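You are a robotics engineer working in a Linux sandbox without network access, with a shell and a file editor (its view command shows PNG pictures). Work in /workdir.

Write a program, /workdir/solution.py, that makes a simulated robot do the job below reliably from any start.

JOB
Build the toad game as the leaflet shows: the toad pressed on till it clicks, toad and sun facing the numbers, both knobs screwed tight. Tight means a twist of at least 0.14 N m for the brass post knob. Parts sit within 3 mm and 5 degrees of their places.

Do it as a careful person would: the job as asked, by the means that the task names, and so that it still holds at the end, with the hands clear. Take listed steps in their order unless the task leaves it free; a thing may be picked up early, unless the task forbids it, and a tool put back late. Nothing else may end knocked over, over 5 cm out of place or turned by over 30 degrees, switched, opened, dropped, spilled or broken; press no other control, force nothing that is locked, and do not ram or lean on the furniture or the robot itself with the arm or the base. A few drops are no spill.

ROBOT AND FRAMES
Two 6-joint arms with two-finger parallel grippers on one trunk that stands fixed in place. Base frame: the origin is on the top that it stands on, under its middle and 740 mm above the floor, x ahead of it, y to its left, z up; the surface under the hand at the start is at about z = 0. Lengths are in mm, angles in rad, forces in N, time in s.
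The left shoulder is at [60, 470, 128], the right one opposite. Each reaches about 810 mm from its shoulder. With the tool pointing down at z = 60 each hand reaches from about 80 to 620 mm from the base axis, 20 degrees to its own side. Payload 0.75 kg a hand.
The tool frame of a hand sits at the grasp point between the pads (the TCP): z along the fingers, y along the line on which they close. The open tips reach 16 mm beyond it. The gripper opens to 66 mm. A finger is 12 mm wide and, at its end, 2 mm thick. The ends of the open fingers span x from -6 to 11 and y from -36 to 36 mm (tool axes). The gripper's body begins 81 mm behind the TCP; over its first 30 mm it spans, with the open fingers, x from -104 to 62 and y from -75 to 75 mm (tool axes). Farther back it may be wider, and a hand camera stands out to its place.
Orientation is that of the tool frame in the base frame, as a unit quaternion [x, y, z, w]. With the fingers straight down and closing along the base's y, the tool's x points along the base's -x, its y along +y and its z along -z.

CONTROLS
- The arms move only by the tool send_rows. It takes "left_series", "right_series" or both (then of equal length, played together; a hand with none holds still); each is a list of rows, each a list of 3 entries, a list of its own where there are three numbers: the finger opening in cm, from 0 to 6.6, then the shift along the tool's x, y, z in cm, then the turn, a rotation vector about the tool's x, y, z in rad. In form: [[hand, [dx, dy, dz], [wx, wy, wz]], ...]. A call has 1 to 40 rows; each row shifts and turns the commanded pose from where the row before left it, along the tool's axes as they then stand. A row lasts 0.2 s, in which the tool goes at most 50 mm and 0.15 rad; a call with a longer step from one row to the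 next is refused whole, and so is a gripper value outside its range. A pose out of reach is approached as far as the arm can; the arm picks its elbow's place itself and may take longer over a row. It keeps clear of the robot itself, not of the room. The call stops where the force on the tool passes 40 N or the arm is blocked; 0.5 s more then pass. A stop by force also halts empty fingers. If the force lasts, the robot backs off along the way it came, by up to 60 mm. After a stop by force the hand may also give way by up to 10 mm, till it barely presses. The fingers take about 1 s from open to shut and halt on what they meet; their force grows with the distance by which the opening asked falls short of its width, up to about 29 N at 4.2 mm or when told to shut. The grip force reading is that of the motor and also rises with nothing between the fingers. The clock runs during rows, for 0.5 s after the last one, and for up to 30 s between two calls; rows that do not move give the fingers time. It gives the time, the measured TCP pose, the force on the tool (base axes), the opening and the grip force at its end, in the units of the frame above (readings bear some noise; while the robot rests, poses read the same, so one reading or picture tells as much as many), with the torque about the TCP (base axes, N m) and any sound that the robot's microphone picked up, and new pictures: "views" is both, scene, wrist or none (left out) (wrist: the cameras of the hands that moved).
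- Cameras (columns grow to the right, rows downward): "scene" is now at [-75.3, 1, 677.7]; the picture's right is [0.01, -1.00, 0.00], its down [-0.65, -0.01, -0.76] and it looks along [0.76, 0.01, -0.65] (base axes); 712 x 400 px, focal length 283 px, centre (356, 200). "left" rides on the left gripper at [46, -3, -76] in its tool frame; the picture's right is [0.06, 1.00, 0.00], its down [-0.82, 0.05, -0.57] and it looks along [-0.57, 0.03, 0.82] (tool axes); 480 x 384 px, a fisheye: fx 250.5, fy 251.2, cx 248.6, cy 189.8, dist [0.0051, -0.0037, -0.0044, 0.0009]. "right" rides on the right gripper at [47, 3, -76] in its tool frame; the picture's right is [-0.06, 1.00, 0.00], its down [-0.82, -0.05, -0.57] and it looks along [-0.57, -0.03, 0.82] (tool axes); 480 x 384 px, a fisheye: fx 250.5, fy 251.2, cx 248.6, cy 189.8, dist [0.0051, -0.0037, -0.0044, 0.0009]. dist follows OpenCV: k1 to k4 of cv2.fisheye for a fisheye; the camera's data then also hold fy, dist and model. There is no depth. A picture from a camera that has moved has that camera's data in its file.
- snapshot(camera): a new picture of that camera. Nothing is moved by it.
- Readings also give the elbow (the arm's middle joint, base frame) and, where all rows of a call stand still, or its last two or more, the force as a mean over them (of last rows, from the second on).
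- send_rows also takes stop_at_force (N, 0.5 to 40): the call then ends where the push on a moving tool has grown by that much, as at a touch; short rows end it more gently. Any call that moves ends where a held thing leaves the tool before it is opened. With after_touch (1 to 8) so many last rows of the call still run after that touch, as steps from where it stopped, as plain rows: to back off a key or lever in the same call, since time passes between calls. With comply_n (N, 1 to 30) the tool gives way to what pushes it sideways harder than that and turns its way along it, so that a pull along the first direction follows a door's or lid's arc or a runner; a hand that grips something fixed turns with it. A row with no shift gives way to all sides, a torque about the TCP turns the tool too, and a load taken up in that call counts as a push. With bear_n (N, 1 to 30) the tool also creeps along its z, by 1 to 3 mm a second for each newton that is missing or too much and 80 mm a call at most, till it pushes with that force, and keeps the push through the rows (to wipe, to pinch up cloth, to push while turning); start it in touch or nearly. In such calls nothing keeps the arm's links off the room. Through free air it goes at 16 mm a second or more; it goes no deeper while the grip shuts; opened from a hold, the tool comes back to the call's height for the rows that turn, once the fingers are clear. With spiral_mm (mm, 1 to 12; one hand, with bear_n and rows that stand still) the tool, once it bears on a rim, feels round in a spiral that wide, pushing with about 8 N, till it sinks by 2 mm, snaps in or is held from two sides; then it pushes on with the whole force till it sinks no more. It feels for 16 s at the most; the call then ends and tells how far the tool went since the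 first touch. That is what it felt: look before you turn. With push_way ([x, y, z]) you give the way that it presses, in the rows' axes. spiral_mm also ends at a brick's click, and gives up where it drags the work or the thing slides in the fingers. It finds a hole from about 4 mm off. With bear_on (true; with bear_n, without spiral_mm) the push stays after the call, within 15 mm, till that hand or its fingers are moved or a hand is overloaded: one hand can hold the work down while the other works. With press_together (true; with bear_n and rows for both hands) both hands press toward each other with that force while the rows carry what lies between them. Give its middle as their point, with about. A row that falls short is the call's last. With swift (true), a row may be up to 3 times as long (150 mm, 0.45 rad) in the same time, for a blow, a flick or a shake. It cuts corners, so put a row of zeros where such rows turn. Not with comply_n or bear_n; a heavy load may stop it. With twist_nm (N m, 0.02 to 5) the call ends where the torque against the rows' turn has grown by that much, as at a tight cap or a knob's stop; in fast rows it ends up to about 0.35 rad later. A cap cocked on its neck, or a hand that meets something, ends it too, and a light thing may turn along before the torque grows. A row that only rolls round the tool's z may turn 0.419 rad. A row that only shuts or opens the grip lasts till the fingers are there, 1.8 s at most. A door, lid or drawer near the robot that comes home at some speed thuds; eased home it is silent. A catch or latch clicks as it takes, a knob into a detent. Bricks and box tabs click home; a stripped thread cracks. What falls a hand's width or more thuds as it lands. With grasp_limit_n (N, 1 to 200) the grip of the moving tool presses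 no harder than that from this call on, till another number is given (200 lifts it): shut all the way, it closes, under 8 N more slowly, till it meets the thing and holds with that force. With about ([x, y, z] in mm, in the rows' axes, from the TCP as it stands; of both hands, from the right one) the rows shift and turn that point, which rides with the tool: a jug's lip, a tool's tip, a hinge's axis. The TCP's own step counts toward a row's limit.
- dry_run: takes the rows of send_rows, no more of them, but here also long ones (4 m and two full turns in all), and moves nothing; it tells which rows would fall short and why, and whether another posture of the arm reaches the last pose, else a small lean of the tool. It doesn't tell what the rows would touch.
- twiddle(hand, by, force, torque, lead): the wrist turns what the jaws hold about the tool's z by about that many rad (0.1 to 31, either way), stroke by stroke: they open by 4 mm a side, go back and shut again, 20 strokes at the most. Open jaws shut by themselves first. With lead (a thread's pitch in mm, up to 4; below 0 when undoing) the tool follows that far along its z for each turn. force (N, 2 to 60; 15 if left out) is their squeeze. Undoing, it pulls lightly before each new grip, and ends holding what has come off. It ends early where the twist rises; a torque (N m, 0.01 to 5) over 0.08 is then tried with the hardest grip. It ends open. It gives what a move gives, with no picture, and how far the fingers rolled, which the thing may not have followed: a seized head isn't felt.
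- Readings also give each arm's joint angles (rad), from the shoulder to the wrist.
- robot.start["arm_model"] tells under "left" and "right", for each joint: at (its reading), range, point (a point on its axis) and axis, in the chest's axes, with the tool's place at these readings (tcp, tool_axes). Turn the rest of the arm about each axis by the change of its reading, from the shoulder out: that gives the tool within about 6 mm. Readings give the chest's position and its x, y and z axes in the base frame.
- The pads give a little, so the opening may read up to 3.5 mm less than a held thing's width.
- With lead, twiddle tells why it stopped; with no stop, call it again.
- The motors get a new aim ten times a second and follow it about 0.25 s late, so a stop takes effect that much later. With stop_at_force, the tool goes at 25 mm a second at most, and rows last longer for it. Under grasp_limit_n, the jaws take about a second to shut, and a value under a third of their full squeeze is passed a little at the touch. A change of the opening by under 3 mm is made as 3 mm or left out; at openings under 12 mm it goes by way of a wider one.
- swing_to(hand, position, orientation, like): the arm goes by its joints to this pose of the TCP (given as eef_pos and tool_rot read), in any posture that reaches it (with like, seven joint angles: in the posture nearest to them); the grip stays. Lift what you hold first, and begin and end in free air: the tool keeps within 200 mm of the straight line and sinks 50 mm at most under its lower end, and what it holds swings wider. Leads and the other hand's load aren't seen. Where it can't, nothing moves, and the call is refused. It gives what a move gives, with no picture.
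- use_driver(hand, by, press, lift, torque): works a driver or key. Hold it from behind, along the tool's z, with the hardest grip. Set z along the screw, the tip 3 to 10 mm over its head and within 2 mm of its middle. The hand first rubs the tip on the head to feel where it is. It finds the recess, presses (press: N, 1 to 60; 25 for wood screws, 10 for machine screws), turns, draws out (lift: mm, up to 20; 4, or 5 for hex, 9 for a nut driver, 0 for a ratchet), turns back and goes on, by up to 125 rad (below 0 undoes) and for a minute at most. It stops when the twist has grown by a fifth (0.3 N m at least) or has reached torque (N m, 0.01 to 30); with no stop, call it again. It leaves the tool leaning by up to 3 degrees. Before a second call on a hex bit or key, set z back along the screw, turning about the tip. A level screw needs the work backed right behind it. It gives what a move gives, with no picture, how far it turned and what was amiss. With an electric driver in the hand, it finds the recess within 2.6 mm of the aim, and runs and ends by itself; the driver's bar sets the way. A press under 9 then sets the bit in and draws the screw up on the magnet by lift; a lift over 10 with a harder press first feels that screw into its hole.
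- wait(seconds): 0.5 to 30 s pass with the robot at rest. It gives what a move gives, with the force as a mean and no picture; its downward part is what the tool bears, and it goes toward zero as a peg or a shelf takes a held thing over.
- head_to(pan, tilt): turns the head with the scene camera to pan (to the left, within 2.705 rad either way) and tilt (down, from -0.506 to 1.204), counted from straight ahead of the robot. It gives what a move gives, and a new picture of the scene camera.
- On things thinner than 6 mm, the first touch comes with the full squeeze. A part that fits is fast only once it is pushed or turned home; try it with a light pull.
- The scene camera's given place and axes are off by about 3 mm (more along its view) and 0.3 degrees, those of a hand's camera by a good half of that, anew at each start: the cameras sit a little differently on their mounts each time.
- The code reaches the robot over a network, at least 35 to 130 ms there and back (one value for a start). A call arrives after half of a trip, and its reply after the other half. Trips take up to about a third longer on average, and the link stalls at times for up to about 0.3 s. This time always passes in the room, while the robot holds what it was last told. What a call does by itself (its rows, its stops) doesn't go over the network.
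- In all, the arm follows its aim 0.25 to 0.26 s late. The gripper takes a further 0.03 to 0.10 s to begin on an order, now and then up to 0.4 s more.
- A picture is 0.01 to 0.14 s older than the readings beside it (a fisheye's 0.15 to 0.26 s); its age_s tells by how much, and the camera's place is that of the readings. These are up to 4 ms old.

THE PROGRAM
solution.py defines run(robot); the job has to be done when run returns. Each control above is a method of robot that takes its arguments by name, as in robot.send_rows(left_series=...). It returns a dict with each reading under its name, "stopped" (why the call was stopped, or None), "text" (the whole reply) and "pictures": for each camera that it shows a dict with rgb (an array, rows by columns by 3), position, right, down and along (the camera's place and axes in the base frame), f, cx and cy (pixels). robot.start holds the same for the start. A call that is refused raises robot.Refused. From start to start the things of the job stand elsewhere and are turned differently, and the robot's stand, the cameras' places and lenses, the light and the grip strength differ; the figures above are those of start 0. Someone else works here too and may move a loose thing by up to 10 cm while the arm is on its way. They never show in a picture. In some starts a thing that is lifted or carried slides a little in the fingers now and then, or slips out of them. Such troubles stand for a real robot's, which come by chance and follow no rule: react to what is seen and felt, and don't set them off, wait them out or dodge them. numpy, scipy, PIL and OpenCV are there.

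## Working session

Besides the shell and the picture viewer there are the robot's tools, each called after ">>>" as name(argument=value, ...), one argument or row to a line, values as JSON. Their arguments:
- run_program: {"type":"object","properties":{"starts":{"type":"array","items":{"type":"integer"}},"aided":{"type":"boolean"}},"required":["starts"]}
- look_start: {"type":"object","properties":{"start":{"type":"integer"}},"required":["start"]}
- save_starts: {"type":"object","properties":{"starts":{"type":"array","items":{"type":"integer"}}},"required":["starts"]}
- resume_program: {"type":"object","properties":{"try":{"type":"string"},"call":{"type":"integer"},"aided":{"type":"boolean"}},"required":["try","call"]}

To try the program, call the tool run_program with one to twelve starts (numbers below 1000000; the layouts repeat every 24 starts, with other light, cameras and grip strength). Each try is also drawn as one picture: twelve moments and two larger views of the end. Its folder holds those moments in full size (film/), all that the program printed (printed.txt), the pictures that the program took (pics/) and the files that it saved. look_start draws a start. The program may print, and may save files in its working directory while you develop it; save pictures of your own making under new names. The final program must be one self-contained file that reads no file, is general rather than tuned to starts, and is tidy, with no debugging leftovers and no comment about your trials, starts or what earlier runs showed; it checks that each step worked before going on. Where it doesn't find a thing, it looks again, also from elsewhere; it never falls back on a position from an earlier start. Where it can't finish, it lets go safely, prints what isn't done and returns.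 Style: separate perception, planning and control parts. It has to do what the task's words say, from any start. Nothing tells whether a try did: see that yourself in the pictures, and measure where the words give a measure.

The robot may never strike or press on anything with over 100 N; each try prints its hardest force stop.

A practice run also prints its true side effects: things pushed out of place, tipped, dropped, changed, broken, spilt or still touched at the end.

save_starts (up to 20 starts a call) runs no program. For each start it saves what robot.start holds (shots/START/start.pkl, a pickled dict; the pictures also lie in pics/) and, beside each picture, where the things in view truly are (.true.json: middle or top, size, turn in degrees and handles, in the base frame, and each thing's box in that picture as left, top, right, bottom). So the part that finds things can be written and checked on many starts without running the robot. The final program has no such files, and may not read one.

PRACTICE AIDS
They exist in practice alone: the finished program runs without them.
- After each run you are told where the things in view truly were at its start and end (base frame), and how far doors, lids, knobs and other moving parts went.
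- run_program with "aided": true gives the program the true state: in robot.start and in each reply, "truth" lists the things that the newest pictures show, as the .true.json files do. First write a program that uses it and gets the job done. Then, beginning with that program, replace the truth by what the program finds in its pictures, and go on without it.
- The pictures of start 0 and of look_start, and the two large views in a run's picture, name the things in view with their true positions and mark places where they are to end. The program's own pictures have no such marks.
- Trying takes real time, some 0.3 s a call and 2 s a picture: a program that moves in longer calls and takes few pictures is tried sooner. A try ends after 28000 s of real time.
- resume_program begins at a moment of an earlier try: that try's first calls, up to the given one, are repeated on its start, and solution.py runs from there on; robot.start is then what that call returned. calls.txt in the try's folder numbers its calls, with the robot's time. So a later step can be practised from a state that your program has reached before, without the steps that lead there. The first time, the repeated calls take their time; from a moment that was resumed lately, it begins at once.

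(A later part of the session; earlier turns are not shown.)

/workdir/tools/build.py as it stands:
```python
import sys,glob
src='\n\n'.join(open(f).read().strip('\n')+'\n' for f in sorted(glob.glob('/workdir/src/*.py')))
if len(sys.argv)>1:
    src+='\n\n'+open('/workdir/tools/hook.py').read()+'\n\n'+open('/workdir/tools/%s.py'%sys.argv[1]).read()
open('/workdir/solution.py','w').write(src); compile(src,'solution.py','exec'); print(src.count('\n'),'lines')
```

```bash
cd /workdir; cat src/a_geometry.py; sed -n 1,150p src/b_models.py
```

```text
import collections
import copy
import functools
import itertools
import math

import cv2
import numpy as np
from scipy import ndimage
from scipy.spatial import ConvexHull
from scipy.spatial.distance import cdist
from scipy.spatial.transform import Rotation


class Trouble(Exception):
    """Something did not work as planned."""


# =============================================================================
# GEOMETRY: poses are 4 x 4 matrices, lengths are mm, angles rad
# =============================================================================
DEG = math.pi / 180
EX, EY, EZ = np.eye(3)


def unit(v):
    v = np.asarray(v, float)
    return v / np.maximum(np.linalg.norm(v, axis=-1, keepdims=True), 1e-12)


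def norm(v):
    return float(np.linalg.norm(v))


def wrap(angle, period=2 * math.pi):
    return (angle + period / 2) % period - period / 2


def pose(rotation=None, position=None):
    T = np.eye(4)
    if rotation is not None:
        T[:3, :3] = rotation
    if position is not None:
        T[:3, 3] = position
    return T


def shift(x=0.0, y=0.0, z=0.0):
    return pose(position=(x, y, z))


def rotation(vector):
    return cv2.Rodrigues(np.asarray(vector, float).reshape(3, 1))[0]


def rotvec(R):
    return Rotation.from_matrix(R[:3, :3]).as_rotvec()


def turn(axis, angle):
    """The pose that turns about a unit axis; a stack of them for a row of angles."""
    angle, cross = np.asarray(angle, float)[..., None, None], np.zeros((4, 4))
    cross[:3, :3] = np.cross(np.eye(3), axis)
    return np.eye(4) + np.sin(angle) * cross + (1 - np.cos(angle)) * (cross @ cross)


def slide(axis, distance):
    """The pose that shifts along an axis; a stack of them for a row of distances."""
    return np.eye(4) + np.asarray(distance, float)[..., None, None] * (pose(position=axis) - np.eye(4))


def combos(*factors):
    """All products of one pose from each factor, which is a pose or a stack of them."""
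    poses = np.eye(4)[None]
    for factor in factors:
        poses = (poses[:, None] @ np.reshape(factor, (1, -1, 4, 4))).reshape(-1, 4, 4)
    return poses


def span(low, high, step):
    return np.arange(low, high + step / 100, step)


def turns(axis, step_deg, low_deg=0, high_deg=359):
    return turn(axis, span(low_deg, high_deg, step_deg) * DEG)


def flat(x, y, yaw, z=0.0):
    """An upright pose."""
    return shift(x, y, z) @ turn(EZ, yaw)


def inv(T):
    back = np.array(T, float)
    back[..., :3, :3] = np.swapaxes(T[..., :3, :3], -1, -2)
    back[..., :3, 3:] = -back[..., :3, :3] @ T[..., :3, 3:]
    return back


def apply(T, points):
    """The points moved by a pose, or by each of a stack of poses."""
    return np.asarray(points, float) @ np.swapaxes(T[..., :3, :3], -1, -2) + (T[:, None, :3, 3] if T.ndim > 2 else T[:3, 3])


def moved(T, vector):
    """T shifted along the axes of the frame that it is given in."""
    return pose(position=vector) @ T


def yaw_of(T):
    return math.atan2(T[1, 0] - T[0, 1], T[0, 0] + T[1, 1])


def tilt_of(T):
    return math.acos(np.clip(T[2, 2], -1, 1))


def step_pose(step):
    """The pose of a small step: three shifts, then a rotation vector."""
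    return pose(rotation(step[3:]), step[:3])


def step_between(A, B):
    """The step, in the axes of A, that leads from A to B."""
    D = inv(A) @ B
    return np.r_[D[:3, 3], rotvec(D)]


def blend(A, B, share):
    return A @ step_pose(step_between(A, B) * share)


def gap_between(A, B):
    step = step_between(A, B)
    return norm(step[:3]), norm(step[3:])


class Solid:
    """A convex body, given by its corners in the frame `place`, in which its bounding box is taken too."""

    def __init__(self, corners, colour, place=np.eye(4), edges=True):
        low, high = np.min(corners, axis=0), np.max(corners, axis=0)
        self.box_pose, self.box_half = place @ pose(position=(low + high) / 2), (high - low) / 2
        self.corners = apply(place, corners)
        self.colour, self.has_edges = colour, edges
        self.hull = ConvexHull(self.corners)
        _, first = np.unique(self.hull.equations.round(4) + 0.0, axis=0, return_index=True)
        self.planes = self.hull.equations[first]
        self.centre = (self.corners.min(0) + self.corners.max(0)) / 2
        self.radius = np.linalg.norm(self.corners - self.centre, axis=1).max()

    def depth(self, points):
        """Below zero inside; outside, a lower bound of the distance."""
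        return (points @ self.planes[:, :3].T + self.planes[:, 3]).max(-1)

    def creases(self):
        """Each edge as its two ends and the normals of its two faces."""
        hull = self.hull
        for i, others in enumerate(hull.neighbors):
            for k, j in enumerate(others):
                a, b = hull.equations[i, :3], hull.equations[j, :3]
                if i < j and a @ b < 0.9999:
                    p, q = self.corners[np.delete(hull.simplices[i], k)]
                    yield p, q, a, b

    def skin(self, spacing):
        """Points spread evenly over the faces, with their normals."""
        a, b, c = self.corners[self.hull.simplices].transpose(1, 0, 2)
        area = np.cumsum(np.linalg.norm(np.cross(b - a, c - a), axis=1) / 2)
        k = np.arange(int(area[-1] / spacing ** 2) + 1)
        face = np.searchsorted(area, (k + 0.5) / len(k) * area[-1])
        u, v = np.sqrt((0.5 + k * 0.7548777) % 1)[:, None], ((0.5 + k * 0.5698403) % 1)[:, None]
        return (1 - u) * a[face] + u * (1 - v) * b[face] + u * v * c[face], self.hull.equations[face, :3]

    def crossing(self, eye, rays):
        """Where the rays eye + t * ray enter and leave."""
        slope = rays @ self.planes[:, :3].T
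        height = eye @ self.planes[:, :3].T + self.planes[:, 3]
        t = -height / np.where(np.abs(slope) < 1e-9, 1e-9, slope)
        entering = slope <= -1e-9
        return np.where(entering, t, -np.inf).max(1), np.where(entering, np.inf, t).min(1)


def box(xs, ys, zs, colour, **options):
    return Solid(list(itertools.product(xs, ys, zs)), colour, **options)


def prism(outline, ys, colour, **options):
    """A convex outline in x and z, drawn out along y."""
    return Solid([(x, y, z) for x, z in outline for y in ys], colour, **options)


def ring(radius, sides):
    angles = np.arange(sides) * 2 * math.pi / sides
    return radius * np.c_[np.cos(angles), np.sin(angles)]


def lathe(profile, colour, place=np.eye(4), sides=24, stretch=1.0, **options):
    """A convex body of revolution about z; the profile lists radius and height."""
    corners = [(x, y, z) for radius, z in profile for x, y in ring(radius, sides)]
    return Solid(np.multiply(corners, stretch), colour, place, **options)


def ellipsoid(radii, colour, place):
    profile = [(math.cos(a), math.sin(a)) for a in np.linspace(-1.35, 1.35, 8)]
    return lathe(profile, colour, place, sides=16, stretch=np.multiply(radii, 1.012))


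class Shape:
    """A thing made of convex solids, with the points that vision and planning work on.

    Edge points have a direction and two face normals; a soft edge shows only as an outline.
    Holes are round and go through along z: x, y, radius, bottom, top.
    Marks are the points that have to come to their places; the corners of the footprint if none are given.
    """

    def __init__(self, solids, spacing=2.0, holes=(), symmetries=(), marks=None):
        self.solids, self.holes, self.spacing = solids, holes, spacing
        self.symmetries = [np.eye(4), *symmetries]
        self.corners = np.vstack([solid.corners for solid in solids])
        self.low, self.high = self.corners.min(0), self.corners.max(0)
        self.centre = (self.low + self.high) / 2
        self.radius = np.linalg.norm(self.corners - self.centre, axis=1).max()
        self.marks = np.array(marks or list(itertools.product(*zip(self.low[:2], self.high[:2]), [0])), float)
        self.box_poses = np.array([solid.box_pose for solid in solids])
        self.box_halves = np.array([solid.box_half for solid in solids])
        self._sample_edges()
        self._sample_skin()

    def depth(self, points):
        depth = np.min([solid.depth(points) for solid in self.solids], axis=0)
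        for x, y, radius, _, _ in self.holes:
            depth = np.maximum(depth, radius - np.hypot(points[:, 0] - x, points[:, 1] - y))
        return depth

    def _sample_edges(self):
        rows = [np.zeros((0, 13))]
        for solid in self.solids:
            for p, q, a, b in solid.creases() if solid.has_edges else ():
                count = max(1, round(norm(q - p) / self.spacing))
                along = (np.arange(count)[:, None] + 0.5) / count
                rest = np.r_[unit(q - p), a, b, norm(q - p) / count]
                rows.append(np.c_[p + along * (q - p), np.tile(rest, (count, 1))])
        rows = np.vstack(rows)
        point, a, b = rows[:, :3], rows[:, 6:9], rows[:, 9:12]
        across = unit(a - b)
        beside_a, beside_b = (self.depth(point + 0.1 * n + 0.2 * side * across) < 0 for n, side in ((a, 1), (b, -1)))
        beyond = self.depth(point + 0.15 * unit(a + b)) < 0
        free = ~beside_a & ~beside_b & ~beyond
        inner = beyond & (beside_a != beside_b)
        rows[inner & beside_a, 6:9] = rows[inner & beside_a, 9:12]
        rows[inner & beside_b, 9:12] = rows[inner & beside_b, 6:9]
        soft = np.sum(a * b, axis=1) > math.cos(35 * DEG)
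        rows = np.c_[rows, soft & free][free | inner]
        for x, y, radius, _, top in self.holes:
            out = np.c_[ring(1, round(6.3 * radius / self.spacing)), np.zeros(round(6.3 * radius / self.spacing))]
            rest = np.tile([self.spacing, 0], (len(out), 1))
            rows = np.vstack([rows, np.c_[out * radius + (x, y, top), np.cross(EZ, out), np.tile(EZ, (len(out), 1)), -out, rest]])
        self.point, self.direction, self.normal_a, self.normal_b = (rows[:, k:k + 3] for k in (0, 3, 6, 9))
        self.length, self.soft = rows[:, 12], rows[:, 13] > 0

    def _sample_skin(self):
        parts = [(*solid.skin(2 * self.spacing), solid.colour) for solid in self.solids]
        points, normals = np.vstack([p[0] for p in parts]), np.vstack([p[1] for p in parts])
        colours = np.concatenate([[p[2]] * len(p[0]) for p in parts])
        outer = (self.depth(points + 0.2 * normals) > 0) & (self.depth(points - 0.2 * normals) < 0)
        self.skin, self.skin_normal, self.skin_colour = points[outer], normals[outer], colours[outer]

    def stances(self):
        """The turns that bring it from upright into each way in which it can lie at rest."""
        planes = ConvexHull(self.corners).equations
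        heights, downs = -(planes[:, :3] @ self.skin.mean(0) + planes[:, 3]), [-EZ]
        for height, down in sorted(zip(heights, planes[:, :3]), key=lambda pair: pair[0]):
            steady = np.all(height * (planes[:, :3] @ down) < heights + 1e-3)
            if steady and max(S[:3, :3] @ down @ other for S in self.symmetries for other in downs) < math.cos(18 * DEG):
                downs.append(down)
        return np.array([turn(unit(np.cross(down + 1e-6, -EZ)), math.acos(np.clip(-down[2], -1, 1))) for down in downs])

    def laid(self, turns):
        """Poses with these turns in which it touches z = 0, with its middle over the origin."""
        offsets = np.c_[apply(turns, [self.centre])[:, 0, :2], apply(turns, self.corners)[..., 2].min(1)]
        return np.array([moved(T, -offset) for T, offset in zip(turns, offsets)])

    def hit(self, eye, rays):
        """The least t at which each ray eye + t * ray meets the shape; inf where it misses."""
        nearest = np.full(len(rays), np.inf)
        ways = unit(rays)

        def passing(body, index):
            offset = body.centre - eye
            return index[offset @ offset - np.maximum(ways[index] @ offset, 0) ** 2 < body.radius ** 2]

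        close = passing(self, np.arange(len(rays)))
        for solid in self.solids if len(close) else ():
            near = passing(solid, close)
            if len(near):
                enter, leave = solid.crossing(eye, rays[near])
                met = (enter < leave) & (leave > 0)
                nearest[near[met]] = np.minimum(nearest[near[met]], enter[met])
        return nearest
# =============================================================================
# MODELS: each thing stands on z = 0 of its own frame; the game's front is -y
# =============================================================================
SIGNS = (1, -1)
HALF_TURN = turn(EZ, math.pi)
FLOOR_Z, LEDGE_Z, WALL_Z, POST_Z, STUD_Z = 10.0, 58.0, 66.0, 106.0, 117.0
TRAY_Z, RIM_Z, DECK_REST_Z, WHEEL_HUB_Z = 5.0, 12.0, 23.0, 10.8
POSTS = [np.array([122.0 * a, 98.0 * b]) for a in SIGNS for b in SIGNS]
RACKS = {"sun board": (122,), "side board": (76, 30), "divider": (-16, -62)}


def cabinet_shape():
    def wood(xs, ys, zs, side=1):
        return box(np.multiply(xs, side), ys, zs, "wood")

    solids = [wood((-100, 100), (-78, 78), (0, FLOOR_Z)), wood((-134, 134), (86.2, 110), (0, WALL_Z)),
              wood((-110.2, 110.2), (78, 86.2), (0, LEDGE_Z)), wood((-110.2, 110.2), (-110, -78), (0, 30)),
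              wood((-110.2, 110.2), (-110, -86.2), (LEDGE_Z, WALL_Z))]
    upper = (WALL_Z, POST_Z)
    for side in SIGNS:
        solids += [wood(*ranges, side) for ranges in (
            ((110.2, 134), (-110, 86.2), (0, WALL_Z)), ((100, 110.2), (-86.2, 78), (0, LEDGE_Z)),
            ((110.2, 118.5), (86.2, 95.6), upper), ((125.5, 134), (86.2, 94), upper),
            ((117, 134), (94, 110), upper), ((110.2, 117), (102.6, 110), upper),
            ((110.2, 118.5), (-94, -86.2), upper), ((125.5, 134), (-94, -86.2), upper), ((110.2, 134), (-110, -94), upper))]
        for rib in ((26, 30.6), (39.6, 44)):
            solids += [wood(rib, (68.4, 78), (FLOOR_Z, 50), side), wood(rib, (-78, -68.4), (FLOOR_Z, 30), side)]
        solids.append(lathe([(2.8, POST_Z), (2.8, STUD_Z - 1.5), (1.8, STUD_Z - 0.5)], "brass", shift(124.6 * side, 101), sides=12))
    return Shape(solids, 2.5)


def deck_shape():
    peg = [(a * half, 30 + b * half, z) for a in SIGNS for b in SIGNS for half, z in ((7, 8), (7, 18.2), (5.7, 19.8))]
    solids = [box((-109, 109), (-85, 85), (0, 8), "green"), Solid(peg, "brass")]
    for side in SIGNS:
        solids += [lathe([(2.9, 8), (2.9, 15.8), (1.9, 17)], "brass", shift(x * side, -45), sides=12) for x in (44, 96)]
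        xs = (21.5 * side, 25.5 * side)
        solids.append(box(xs, (-54, -36), (8, 23.2), "brass"))
        prong = ((3.1, 23.2), (9, 23.2), (9, 33.8), (5.9, 33.8), (3.1, 28.5))
        solids += [Solid([(x, y * half - 45, z) for x in xs for y, z in prong], "brass") for half in SIGNS]
    holes = [(70 * a, 45 * b, 15.8, 0, 8) for a in SIGNS for b in SIGNS] + [(0, -45, 17.7, 0, 8)]
    return Shape(solids, 2.0, holes)


def board_shape(length, heights, colour, dome=None, prints=(), faces=(-3, 3)):
    """A board as it shows, which is a little less than its size, for its edges are rounded."""
    solids, height = [box((-length / 2, length / 2), faces, heights, colour), *prints], heights[1]
    for angles in np.linspace(0, math.pi / 2, 13)[np.add.outer((0, 4, 8), range(5))] if dome else ():
        outline = [(side * dome[0] * math.cos(a), height + dome[1] * math.sin(a)) for a in angles for side in SIGNS]
        solids.append(prism(outline, faces, colour))
    return Shape(solids, 2.0, symmetries=() if prints else [HALF_TURN])


def toad_shape():
    def lump(radii, centre, pitch_deg=0, colour="brass"):
        return ellipsoid(radii, colour, shift(*centre) @ turn(EX, pitch_deg * DEG))

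    solids = [lathe([(22.6, 0), (22.6, 15.7)], "brass", sides=32), lump((17.4, 21.6, 13.6), (0, 3.1, 28.9), -34),
              lump((15.6, 12.7, 5.8), (0, -15, 47.2), -29), lump((14.4, 9.1, 4.8), (0, -19.8, 33.9), 19),
              lump((12, 8.9, 4.9), (0, -17, 41.4), colour="dark")]
    for side in SIGNS:
        solids += [lump((5.9, 12.2, 6.4), (16.9 * side, 7, 19.9)), lump((4.5, 4.5, 10.4), (11.7 * side, -12.8, 22)),
                   lump((4.3, 3.9, 4.2), (9.7 * side, -10.7, 52.2))]
    return Shape(solids, 2.0)


def wheel_shape():
    hub = shift(z=WHEEL_HUB_Z)
    solids = [lathe([(2.2, -31), (2.2, 31)], "chrome", hub @ turn(EY, math.pi / 2), sides=12)]
    solids += [box((-18.9, 18.9), (-13.9, 13.9), (-1.4, 1.4), "yellow", place=hub @ turn(EX, side * math.pi / 4)) for side in SIGNS]
    rolls = combos(hub, turns(EX, 90), inv(hub), turns(EZ, 180))
    return Shape(solids, 1.5, symmetries=rolls[1:], marks=[(24 * side, 0, WHEEL_HUB_Z) for side in SIGNS])


def bridge_shape():
    solids = [lathe([(7.35, 0), (7.35, 12.8)], "chrome", shift(26 * side), sides=16) for side in SIGNS]
    angles = np.linspace(0, math.pi, 17)
    for a, b in zip(angles, angles[1:]):
        outline = [((27.6 + k) * math.cos(t), 12.1 + (22.9 + k) * math.sin(t)) for t in (a, b) for k in (-1.6, 1.6)]
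        solids.append(prism(outline, (-5.9, 5.9), "chrome"))
    return Shape(solids, 1.5, symmetries=[HALF_TURN])


def knob_shape():
    dome = [(12.6 * math.cos(a), 12.1 + 6.6 * math.sin(a)) for a in np.linspace(0, 1.35, 5)]
    solids = [lathe([(12.9, 2.5), (12.9, 12.1)], "brass"), lathe(dome, "brass"), lathe([(9.4, 0), (9.4, 2.5)], "brass")]
    return Shape(solids, 1.5, symmetries=turns(EZ, 15)[1:], marks=[(0, 0, 0), (0, 0, 9)])


def tray_shape(extras):
    def outline(inset):
        return [(a * 116 + (14 - inset) * math.cos(t), b * 136 + (14 - inset) * math.sin(t))
                for k, (a, b) in enumerate(((1, 1), (-1, 1), (-1, -1), (1, -1))) for t in (k + np.linspace(0, 1, 3)) * math.pi / 2]

    outer, inner = outline(0), outline(3)
    solids = [Solid([(x, y, z) for x, y in inner for z in (0, TRAY_Z)], "grey", edges=False)]
    for k in range(len(outer)):
        solids.append(Solid([(*rim[j], z) for rim in (outer, inner) for j in (k - 1, k) for z in (0, RIM_Z)], "grey"))
    return Shape(solids + extras, 4.0)


def leaflet_shape():
    panel = shift(0, -92, 2) @ turn(EX, -29.6 * DEG)
    solids = [box((-210, 210), (-96, 96), (0, 1.5), "paper"), box((-210, 210), (-1, 1), (0, 302), "paper", place=panel)]
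    for side in SIGNS:
        strut = [(126 * side + t, y, z) for t in SIGNS for y, z in ((-88, 1.5), (84, 1.5), (28, 208))]
        solids.append(Solid(apply(inv(panel), strut), "paper", panel))
    return Shape(solids, 6.0)


def finger_solids(opening):
    """Both fingers in the tool frame."""
    def inner(z):
        return 0.089 * (16 - z)

    ends = ((-1.6, 16, 1.85), (8.3, 16, 1.85), (22.8, -56, 26.5), (-26, -56, 16))
    blade = [(x, inner(z) + t, z) for x, z, thickness in ends for t in (0, thickness)]
    lobe = [(17.5 + x, inner(z - 51) + t, z - 51) for x, z in ring(9.3, 12) for t in (0, 18)]
    root = [(x, y, z) for x in (-19, 18) for z in (-80, -58) for y in (inner(z), 25)]
    return [Solid(np.add(corners, (0, opening / 2, 0)) * (1, side, 1), "dark", edges=corners is blade)
            for corners in (blade, lobe, root) for side in SIGNS]


@functools.cache
def hand_shape(opening):
    body = [((-22, 28), (-72, 72), (-112, -80)), ((-30, 24), (-30, 30), (-225, -112)), ((-104, -30), (-23, 23), (-148, -104))]
    return Shape(finger_solids(opening) + [box(*ranges, "dark", edges=False) for ranges in body], 3.0)


SUN = lathe([(18.5, 3.1), (18.5, 3.15)], "yellow", shift(z=57.5) @ turn(EX, math.pi / 2))
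LUGS = [box((54 * a, 66 * a), (y + 3.6 * b, y + 9.6 * b), (TRAY_Z, 19), "pale")
        for ys in RACKS.values() for y in ys for a in SIGNS for b in SIGNS]
BARS = [box((30 * side, 40 * side), (-25, 125), (TRAY_Z, DECK_REST_Z), "pale") for side in SIGNS]
SHAPES = {
    "cabinet": cabinet_shape(), "deck": deck_shape(), "toad": toad_shape(), "wheel": wheel_shape(),
    "bridge": bridge_shape(), "knob": knob_shape(), "leaflet": leaflet_shape(),
    "divider": board_shape(153.6, (0.6, 46), "pale"), "side board": board_shape(185, (1.5, 39.2), "red", (50, 14)),
    "sun board": board_shape(232, (0.7, 39.6), "cream", (72, 66), [SUN], (-3.1, 3.1)),
    "board tray": tray_shape(LUGS), "deck tray": tray_shape(BARS),
}
SHAPES["full board tray"] = tray_shape([Solid(solid.corners, solid.colour, shift(0, y, TRAY_Z)) for kind, ys in RACKS.items()
                                        for y in ys for solid in SHAPES[kind].solids if solid is not SUN])

# The leaflet's steps in their order: the part, what it goes on, its places there, and the heights over them at which it may catch.
Step = collections.namedtuple("Step", "kind base places lips")
STEPS = [
    Step("divider", "cabinet", [flat(35 * side, 0, math.pi / 2, FLOOR_Z) for side in SIGNS], (48, 40, 20)),
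    Step("deck", "cabinet", [shift(z=LEDGE_Z)], (48, 8)),
    Step("toad", "deck", [shift(0, 30, 8)], (12,)),
    Step("wheel", "deck", [shift(0, -45, 14.8)], (19,)),
```

```bash
cd /workdir; cat src/c_vision.py
```

```text
# =============================================================================
# PERCEPTION: pictures, and models fitted to their edges and colours
# =============================================================================
# Ranges of log(red / green), log(blue / green) and log(green), each taken relative to the table top.
COLOURS = {
    "wood": ((0.11, 0.62), (-0.6, 0.15), (-4.0, -0.25)), "pale": ((0.06, 0.5), (-0.6, -0.04), (-2.0, 0.4)),
    "red": ((0.5, 2.5), (-0.6, 0.35), (-4.0, 0.0)), "green": ((-1.2, -0.25), (-0.5, 0.15), (-3.0, 0.3)),
    "brass": ((-0.1, 0.45), (-3.0, -0.33), (-2.5, 0.5)), "yellow": ((-0.1, 0.3), (-3.0, -0.38), (-1.6, 0.5)),
    "cream": ((-0.06, 0.12), (-0.25, 0.06), (-1.1, 0.5)), "grey": ((-0.2, 0.0), (0.07, 0.32), (-1.2, 0.2)),
    "chrome": ((-0.25, 0.13), (-0.17, 0.4), (-2.2, 1.5)),
}


class Picture:
    """One picture with its lens; points are given in the camera's frame (right, down, along)."""

    def __init__(self, data):
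        self.rgb = np.asarray(data["rgb"])
        self.height, self.width = self.rgb.shape[:2]
        self.focal = np.array([data["f"], data.get("fy", data["f"])], float)
        self.middle = np.array([data["cx"], data["cy"]], float) - 0.5
        self.lens = np.asarray(data["dist"], float) if data.get("model") == "fisheye" else None
        axes = Rotation.from_matrix(np.c_[data["right"], data["down"], data["along"]]).as_matrix()
        self.reported = pose(axes, data["position"])
        tone = np.sqrt(self.rgb.astype(np.float32) / 255 + 0.02)
        self.tone = cv2.GaussianBlur(tone, (0, 0), 0.6)
        self.white = np.array([190.0, 172.0, 140.0])
        self._maps = {}

    def colour_map(self, colour):
        """How well each pixel fits a colour, from 0 to 1."""
        if colour not in self._maps:
            red, green, blue = np.log((cv2.GaussianBlur(self.rgb.astype(np.float32), (0, 0), 0.7) + 2) / self.white).T
            fits = [np.clip(0.5 + np.minimum(value - low, high - value) / fade, 0, 1)
                    for value, (low, high), fade in zip((red - green, blue - green, green), COLOURS[colour], (0.08, 0.1, 0.3))]
            fits += [self.standing_out().T] if colour == "chrome" else []
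            self._maps[colour] = np.ascontiguousarray(np.prod(fits, axis=0).T, np.float32)
        return self._maps[colour]

    def standing_out(self):
        """How far each pixel differs from the ground round it, from 0 to 1."""
        tone = np.minimum(250 * self.tone, 255).astype(np.uint8)
        differences = [250 * self.tone - 0.5 - cv2.medianBlur(tone, size) for size in (31, 71)]
        contrast = np.max([np.abs(d).mean(2) + 2 * np.abs(d[..., 0] - d[..., 2]) for d in differences], axis=0)
        return cv2.GaussianBlur(np.clip((contrast - 8) / 14, 0, 1), (0, 0), 0.8)

    def edge_maps(self, blur):
        """For eight directions, by how much each pixel is more of an edge than its surroundings."""
        if blur not in self._maps:
            smooth = cv2.GaussianBlur(self.tone, (0, 0), 0.6)
            gx, gy = (cv2.Sobel(smooth, cv2.CV_32F, dx, 1 - dx, scale=1 / 8) for dx in (1, 0))
            xx, xy, yy = (gx * gx).mean(2), (gx * gy).mean(2), (gy * gy).mean(2)
            angle, strength = 0.5 * np.arctan2(2 * xy, xx - yy), (xx + yy) / (xx + yy + 0.015 ** 2)
            layers = [(strength * np.cos(angle - k * math.pi / 8) ** 8).astype(np.float32) for k in range(8)]
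            self._maps[blur] = np.array([cv2.GaussianBlur(a, (0, 0), blur) - cv2.GaussianBlur(a, (0, 0), 3 * blur + 2) for a in layers]) * blur
        return self._maps[blur]

    def _bend(self, angle):
        k, square = self.lens, angle * angle
        return angle * (1 + square * (k[0] + square * (k[1] + square * (k[2] + square * k[3]))))

    def project(self, points):
        if self.lens is None:
            return points[..., :2] / np.maximum(points[..., 2:], 1.0) * self.focal + self.middle
        side = np.maximum(np.hypot(points[..., 0], points[..., 1]), 1e-9)
        bent = self._bend(np.minimum(np.arctan2(side, points[..., 2]), 1.7))
        return points[..., :2] * (bent / side)[..., None] * self.focal + self.middle

    def rays(self, pixels):
        plane = (np.asarray(pixels, float) - self.middle) / self.focal
        if self.lens is None:
            return unit(np.concatenate([plane, np.ones_like(plane[..., :1])], axis=-1))
        bent = np.maximum(np.linalg.norm(plane, axis=-1, keepdims=True), 1e-9)
        angle = bent.copy()
        for _ in range(4):
            angle += bent - self._bend(angle)
        return np.concatenate([plane / bent * np.sin(angle), np.cos(angle)], axis=-1)

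    def slopes(self, points):
        """How the pixels change with the points: n x 2 x 3."""
        here = self.project(points)
        return np.stack([(self.project(points + 0.01 * axis) - here) / 0.01 for axis in np.eye(3)], axis=-1)

    def grid(self, step):
        """Every so many pixels, as rows by columns by 2."""
        return np.stack(np.meshgrid(np.arange(0, self.width, step), np.arange(0, self.height, step)), axis=-1) + (step - 1) / 2

    def contains(self, pixels, margin=3):
        inside = np.all((pixels >= margin) & (pixels <= np.array([self.width, self.height]) - 1 - margin), axis=-1)
        if self.lens is None:
            return inside
        return inside & (np.linalg.norm(pixels - self.middle, axis=-1) < 262 - margin)


def lookup(image, pixels):
    """The image at the pixels (... x 2), interpolated."""
    grid = pixels.reshape(-1, 2).astype(np.float32)
    count = len(grid)
    grid = np.resize(grid, (count // 512 + 1, 512, 2)) if count else np.zeros((1, 512, 2), np.float32)
    values = cv2.remap(image, grid, None, cv2.INTER_LINEAR, borderMode=cv2.BORDER_REPLICATE)
    return values.reshape(-1, *image.shape[2:])[:count].reshape(pixels.shape[:-1] + image.shape[2:])


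class Link:
    """A pose that a fit may change; it is drawn back to its home."""
    pinned = False

    def __init__(self, T):
        self.set(T)
        self.covariance = np.zeros((6, 6))

    def set(self, T):
        self.T, self.home, self.pinned = T.copy(), T.copy(), False

    def accept(self, looseness):
        """Moves the home, unless it is pinned, to where a fit has put the link, along the axes on which it is loose."""
        loose = np.r_[np.broadcast_to(looseness[0], 3) > 0.4, np.broadcast_to(looseness[1], 3) > 0.4]
        self.home = self.home @ step_pose(step_between(self.home, self.T) * loose * (not self.pinned))


def chain_pose(chain):
    return functools.reduce(np.matmul, [link.T for link in chain], np.eye(4))


class Item:
    """A shape at the end of a chain of links."""

    def __init__(self, shape, chain):
        self.shape, self.chain = shape, list(chain)

    @property
    def T(self):
        return chain_pose(self.chain)


class View:
    """A picture, the links to its camera, the items that may show in it, where it is blind, and its loose links."""

    def __init__(self, picture, chain, items=(), blind=None, free=()):
        self.picture, self.chain, self.items, self.free = picture, list(chain), list(items), dict(free)
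        self.blind = np.zeros((picture.height, picture.width), np.uint8) if blind is None else blind

    @property
    def T(self):
        return chain_pose(self.chain)

    def pixels(self, points):
        return self.picture.project(apply(inv(self.T), points))

    def first_hits(self, rays, items):
        """For rays from the camera (base axes), how many of their lengths away the nearest of some items lies."""
        eye, nearest = self.T[:3, 3], np.full(len(rays), np.inf)
        for item in items:
            back = inv(item.T)
            nearest = np.minimum(nearest, item.shape.hit(apply(back, eye), rays @ back[:3, :3].T))
        return nearest

    def in_sight(self, points):
        """Which points of the base frame the picture shows."""
        local = apply(inv(self.T), points)
        pixels = self.picture.project(local)
        shown = self.picture.contains(pixels) & (local[:, 2] > 5) & (lookup(self.blind, pixels) == 0)
        rays = points[shown] - self.T[:3, 3]
        shown[shown] = self.first_hits(rays, self.items) > 1 - 0.6 / np.linalg.norm(rays, axis=1)
        return shown

    def shows_well(self, points):
        """Which points of the ground a small thing would be seen on, whole and from near enough."""
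        near = np.linalg.norm(points - self.T[:3, 3], axis=1) < 1.5 * self.picture.focal[0]
        return near & self.in_sight(points + 4 * EZ) & self.in_sight(points + 30 * EZ)

    def share_shown(self, item):
        """The share of an item that neither lies out of the picture nor behind something else."""
        bare = View(self.picture, self.chain, self.others(item), self.blind)
        return bare.in_sight(apply(item.T, item.shape.centre + 0.85 * (item.shape.point[::5] - item.shape.centre))).mean()

    def depth_map(self, items, step=3):
        """How far each pixel sees among some items; 0 where the picture is blind."""
        grid = self.picture.grid(step)
        depth = self.first_hits(self.picture.rays(grid.reshape(-1, 2)) @ self.T[:3, :3].T, items).reshape(grid.shape[:2])
        depth = np.where(self.picture.contains(grid), depth, 0).repeat(step, 0).repeat(step, 1)
        return np.where(self.blind, 0, depth[:self.picture.height, :self.picture.width])

    def others(self, item):
        return [other for other in self.items if other.chain[-1] is not item.chain[-1]]

    def room_for(self, item):
        """How far each pixel sees without an item; 0 where it shows another thing of the same shape."""
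        others = self.others(item)
        twins = self.depth_map([other for other in others if other.shape is item.shape])
        return np.where(ndimage.minimum_filter(np.where(twins > 0, twins, np.inf), 5) < np.inf, 0, self.depth_map(others))

    def unexplained(self, item):
        """1 for each pixel, but 0 near the edges of things other than an item."""
        mask = np.ones(self.blind.shape, np.uint8)
        for other in self.others(item):
            index, shape = self.edges(other)[0], other.shape
            points = shape.point[index] + np.linspace(-0.4, 0.4, 5)[:, None, None] * shape.direction[index] * shape.length[index, None]
            pixels = self.pixels(apply(other.T, points.reshape(-1, 3)))
            column, row = np.round(pixels[self.picture.contains(pixels)]).astype(int).T
            mask[row, column] = 0
        return cv2.erode(mask, np.ones((3, 3), np.uint8))

    def edges(self, item):
        """The item's visible edge points: their index and the number of pixels that each stands for."""
        shape = item.shape
        to_camera = inv(self.T) @ item.T
        sight = unit(inv(to_camera)[:3, 3] - shape.point)
        a, b = np.sum(sight * shape.normal_a, axis=1), np.sum(sight * shape.normal_b, axis=1)
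        index = np.flatnonzero(np.where(shape.soft, a * b < 0, (a > 0) | (b > 0)))
        index = index[self.in_sight(apply(item.T, shape.point[index] + 0.1 * (shape.normal_a[index] + shape.normal_b[index])))]
        ends = [self.picture.project(apply(to_camera, shape.point[index] + k * shape.direction[index])) for k in (0, 1)]
        return index, np.linalg.norm(ends[1] - ends[0], axis=1) * shape.length[index]

    def colour_share(self, item):
        """How well the item's visible skin has its colours, and how many pixels it covers."""
        shape, T = item.shape, item.T
        stride = len(shape.skin) // 600 + 1
        skin, normal, colours = shape.skin[::stride], shape.skin_normal[::stride], shape.skin_colour[::stride]
        sight = apply(inv(T), self.T[:3, 3]) - skin
        facing = np.sum(unit(sight) * normal, axis=1)
        shown = (facing > 0.15) & np.isin(colours, list(COLOURS))
        shown[shown] = self.in_sight(apply(T, skin[shown] + 0.3 * normal[shown]))
        area = stride * facing * (2 * shape.spacing * self.picture.focal[0]) ** 2 / np.sum(sight ** 2, axis=1)
        pixels = self.pixels(apply(T, skin))
        good = sum(area[mine] @ lookup(self.picture.colour_map(colour), pixels[mine])
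                   for colour in set(colours[shown]) for mine in [shown & (colours == colour)])
        return good / max(area[shown].sum(), 1e-9), area[shown].sum()

    def bore_shows(self, knob):
        """1 if a knob's bore is turned to the camera and shows dark, -1 if it fails to show, and 0 if it is hidden."""
        if unit(apply(inv(knob.T), self.T[:3, 3]))[2] > -0.45 or not self.in_sight(apply(knob.T, [-EZ]))[0]:
            return 0
        middles = np.array(list(itertools.product(span(-3, 3, 1.5), repeat=2)))
        rings = np.pad(middles[:, None, None] + [ring(1.5, 8), ring(6.5, 8)], ((0, 0), (0, 0), (0, 0), (0, 1)))
        light = lookup(self.picture.tone, self.pixels(apply(knob.T, rings)))[..., 0]
        return 1 if np.min(np.median(light[:, 0], axis=1) / np.percentile(light[:, 1], 25, axis=1)) < 0.72 else -1


class EdgeMatch:
    """The edges of a picture that lie near the edge points of one item."""
    CANDIDATES = 4

    def __init__(self, view, item):
        self.view, self.item = view, item
        self.index, self.extent = view.edges(item)
        self.points = item.shape.point[self.index]

    def seek(self, reach):
        view = self.view
        to_camera = inv(view.T) @ self.item.T
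        self.origin = view.picture.project(apply(to_camera, self.points))
        tangent = unit(view.picture.project(apply(to_camera, self.points + self.item.shape.direction[self.index])) - self.origin)
        self.normal = np.c_[-tangent[:, 1], tangent[:, 0]]
        offsets = np.arange(-reach - 1.5, reach + 1.6, 0.5)
        line = self.origin[:, None] + offsets[:, None] * self.normal[:, None]
        profile = sum(lookup(view.picture.tone, line + k * tangent[:, None]) for k in (-1.5, 0, 1.5)) / 3
        slope = np.sqrt(np.mean((profile[:, 2:] - profile[:, :-2]) ** 2, axis=2))
        before, here, after = slope[:, :-2], slope[:, 1:-1], slope[:, 2:]
        strength = np.where((here > before) & (here >= after), here, 0)
        place = offsets[2:-2] + 0.25 * (before - after) / np.minimum(before - 2 * here + after, -1e-9)
        best = np.argsort(-strength, axis=1)[:, :self.CANDIDATES]
        strength = np.take_along_axis(strength, best, 1)
        self.offset = np.where(strength > 0, np.take_along_axis(place, best, 1), 0)
        self.trust = strength ** 2 / (strength ** 2 + 0.012 ** 2) * np.sqrt(np.minimum(strength / 0.05, 1))

    def residuals(self, spread):
        """For each point: the way to the edge in pixels, how much it counts, and the point in the camera's frame."""
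        local = apply(inv(self.view.T) @ self.item.T, self.points)
        misses = self.offset - np.sum((self.view.picture.project(local) - self.origin) * self.normal, axis=1)[:, None]
        shares = self.trust * np.exp(-0.5 * (misses / spread) ** 2)
        total = shares.sum(1)
        return (shares * misses).sum(1) / (total + 1e-9), total / (total + 0.15), local

    def borne_out(self):
        """The length in pixels of the item's edges that the picture bears out."""
        return float(self.residuals(0.7)[1] @ self.extent) / 0.87


def link_slopes(chain, sign, world, pull, columns, jacobian):
    """Adds how the residuals change with each free link of a chain."""
    T = np.eye(4)
    for link in chain:
        T = T @ link.T
        if link in columns:
            rows = np.c_[pull @ T[:3, :3], np.cross(world - T[:3, 3], pull) @ T[:3, :3]]
            jacobian[:, columns[link]:columns[link] + 6] += sign * rows


COARSE_FIT, FINE_FIT = (4.0, 2.8, 1.8, 1.1, 0.7), (2.0, 1.1, 0.7)


def fit(sightings, free, spreads=FINE_FIT):
    """Moves the free links so that the items' edges meet those in the pictures.

    Sightings pair a view with an item; `free` tells for each link how far it may stray from its home,
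    in mm and in degrees about its own axes. The spreads are the pixel tolerances of the rounds.
    """
    columns = {link: 6 * k for k, link in enumerate(free)}
    stiffness = np.concatenate([np.r_[np.broadcast_to(mm, 3), np.broadcast_to(deg, 3) * DEG] for mm, deg in free.values()]) ** -2.0
    for k, spread in enumerate(spreads):
        if k == 0 or spread == 1.1:
            matches = [EdgeMatch(view, item) for view, item in sightings]
        for match in matches:
            match.seek(math.ceil(2.5 * spread))
        for _ in range(3):
            hessian = np.diag(stiffness)
            push = stiffness * np.concatenate([step_between(link.T, link.home) for link in free])
            for match in matches:
                if not len(match.points):
                    continue
                miss, share, local = match.residuals(spread)
                camera = match.view.T
                pull = np.einsum("ni,nij->nj", match.normal, match.view.picture.slopes(local)) @ camera[:3, :3].T
                jacobian = np.zeros((len(miss), len(push)))
                link_slopes(match.item.chain, 1, apply(camera, local), pull, columns, jacobian)
                link_slopes(match.view.chain, -1, apply(camera, local), pull, columns, jacobian)
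                weighted = jacobian.T * (share * match.extent / (10 * spread ** 2))
                hessian += weighted @ jacobian
                push += weighted @ miss
            covariance = np.linalg.inv(hessian)
            step = covariance @ push
            for link, column in columns.items():
                link.T = link.T @ step_pose(step[column:column + 6])
                link.covariance = covariance[column:column + 6, column:column + 6]
    return matches


def support(matches):
    """The share of the visible edges that the pictures bear out; little that is visible counts for little."""
    return sum(match.borne_out() for match in matches) / (sum(match.extent.sum() for match in matches) + 12)


def pose_scores(picture, depth, fresh, shape, poses, count, blur):
    """For poses of a shape in the camera's frame: the sums of its edge and colour fits, and of their weights."""
    def seen(points):
        local = apply(poses, points).astype(np.float32)
        pixels = picture.project(local)
        column = np.clip(pixels[..., 0] + 0.5, 0, picture.width - 1).astype(int)
        row = np.clip(pixels[..., 1] + 0.5, 0, picture.height - 1).astype(int)
        return local, pixels, row, column, (local[..., 2] > 5) & (np.linalg.norm(local, axis=-1) < depth[row, column] + 5)

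    def facing(points, normals):
        return eyes @ normals.T - np.sum(points * normals, axis=1)

    eyes, random, sums = inv(poses)[:, :3, 3], np.random.default_rng(0), np.zeros((4, len(poses)))
    odds = shape.length * np.where(shape.soft, 0.5, 1)
    k = random.choice(len(odds), count * (4 if shape.soft.mean() > 0.5 else 1), p=odds / odds.sum())
    local, pixels, row, column, shown = seen(shape.point[k])
    a, b = facing(shape.point[k], shape.normal_a[k]), facing(shape.point[k], shape.normal_b[k])
    weight = shown * np.where(shape.soft[k], 2.0 * (a * b < 0), (a > 0) | (b > 0))
    along = picture.project(local + shape.direction[k] @ np.swapaxes(poses[:, :3, :3], 1, 2)) - pixels
    layer = np.round(np.arctan2(along[..., 1], along[..., 0]) * 8 / math.pi + 4).astype(int) % 8
    sums[0], sums[1] = np.sum(weight * fresh[row, column] * picture.edge_maps(blur)[layer, row, column], axis=1), weight.sum(1)
    for colour in set(shape.skin_colour) & set(COLOURS):
        mine = np.flatnonzero(shape.skin_colour == colour)
        k = random.choice(mine, math.ceil(count * len(mine) / len(shape.skin)))
        _, _, row, column, shown = seen(shape.skin[k])
        weight = shown * np.maximum(facing(shape.skin[k], shape.skin_normal[k]), 0) / np.linalg.norm(eyes, axis=1)[:, None]
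        sums[2] += np.sum(weight * picture.colour_map(colour)[row, column], axis=1)
        sums[3] += weight.sum(1)
    return sums


def ranks_within(groups):
    """For each entry, how many earlier ones belong to the same group."""
    order, ranks = np.argsort(groups, kind="stable"), np.zeros(len(groups), int)
    ranks[order] = np.arange(len(groups)) - np.searchsorted(groups[order], groups[order])
    return ranks


def best_poses(views, item, poses, keep, blur=1.6, cell=1e4):
    """Those of many poses of an item that suit the views best: no two of them alike, and few from one cell of the table."""
    def spread(poses, order, each):
        cells = np.floor(apply(poses, [shape.centre])[order, 0, :2] / cell + 0.5) @ (1000, 1)
        return order[np.argsort(ranks_within(cells) // each, kind="stable")]

    shape = item.shape
    masks = [(view.room_for(item), view.unexplained(item) if shape.radius < 50 else view.blind == 0) for view in views]
    for count, survivors in ((24, len(poses) // 12 + 300), (90, 300), (400, 300)):
        sums = np.hstack([sum(pose_scores(view.picture, *mask, shape, inv(view.T) @ poses[k:k + 1500], count, blur)
                              for view, mask in zip(views, masks)) for k in range(0, len(poses), 1500)])
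        scores = sums[0] / (sums[1] + 0.15 * count) + 0.8 * sums[2] / (sums[3] + 0.04 * count)
        poses = poses[spread(poses, np.argsort(-scores), survivors // 20)[:survivors]]
    chosen, corners = [], np.array(list(itertools.product(*zip(shape.low, shape.high))))
    while len(poses) and len(chosen) < 6 * keep:
        chosen.append(poses[0])
        apart = np.min([np.linalg.norm(apply(poses, corners) - apply(poses[0] @ S, corners), axis=-1).max(1) for S in shape.symmetries], axis=0)
        poses = poses[apart > 5 + 0.08 * shape.radius]
    return [chosen[k] for k in spread(np.array(chosen), np.arange(len(chosen)), 2)[:keep]]
```

```bash
cd /workdir; head -3 /tmp/final_v1.py; python3 - <<'E'
p='/workdir/src/a_geometry.py'; s=open(p).read()
if not s.startswith('"""'):
    s='''"""Builds the toad game with two arms.

Perception fits models of the things to the pictures of all three cameras, planning chooses grasps, viewpoints
and free paths among them, and control carries these out, looking after each step whether it has worked.
"""
'''+s
    open(p,'w').write(s)
E
python3 tools/build.py; cp solution.py /tmp/final_v2.py; grep -n "open(\|pickle\|truth\|DEV" solution.py | head; python3 tools/sim.py 19 | sed 's/!!Built in: [a-z ]*\. //g' | cut -c1-400
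```

```text
import collections
import copy
import functools
2944 lines
19 [430. -42.] pull25/c10 pull13/c9 divi:L divi:L divi:Rh deck:R knob:R knob:L toad:R !!The toad has clicked. brid:L brid:L brid:R sun :L side:L side:L side:Rh knob:L !!The knob stands a twist of 0.30 N m. !!The knob stands a twist of 0.30 N m. knob:R !!The knob stands a twist of 0.30 N m. !!The knob stands a twist of 0.30 N m. | calls 777 pics 223 t 1181 cpu 60 
```

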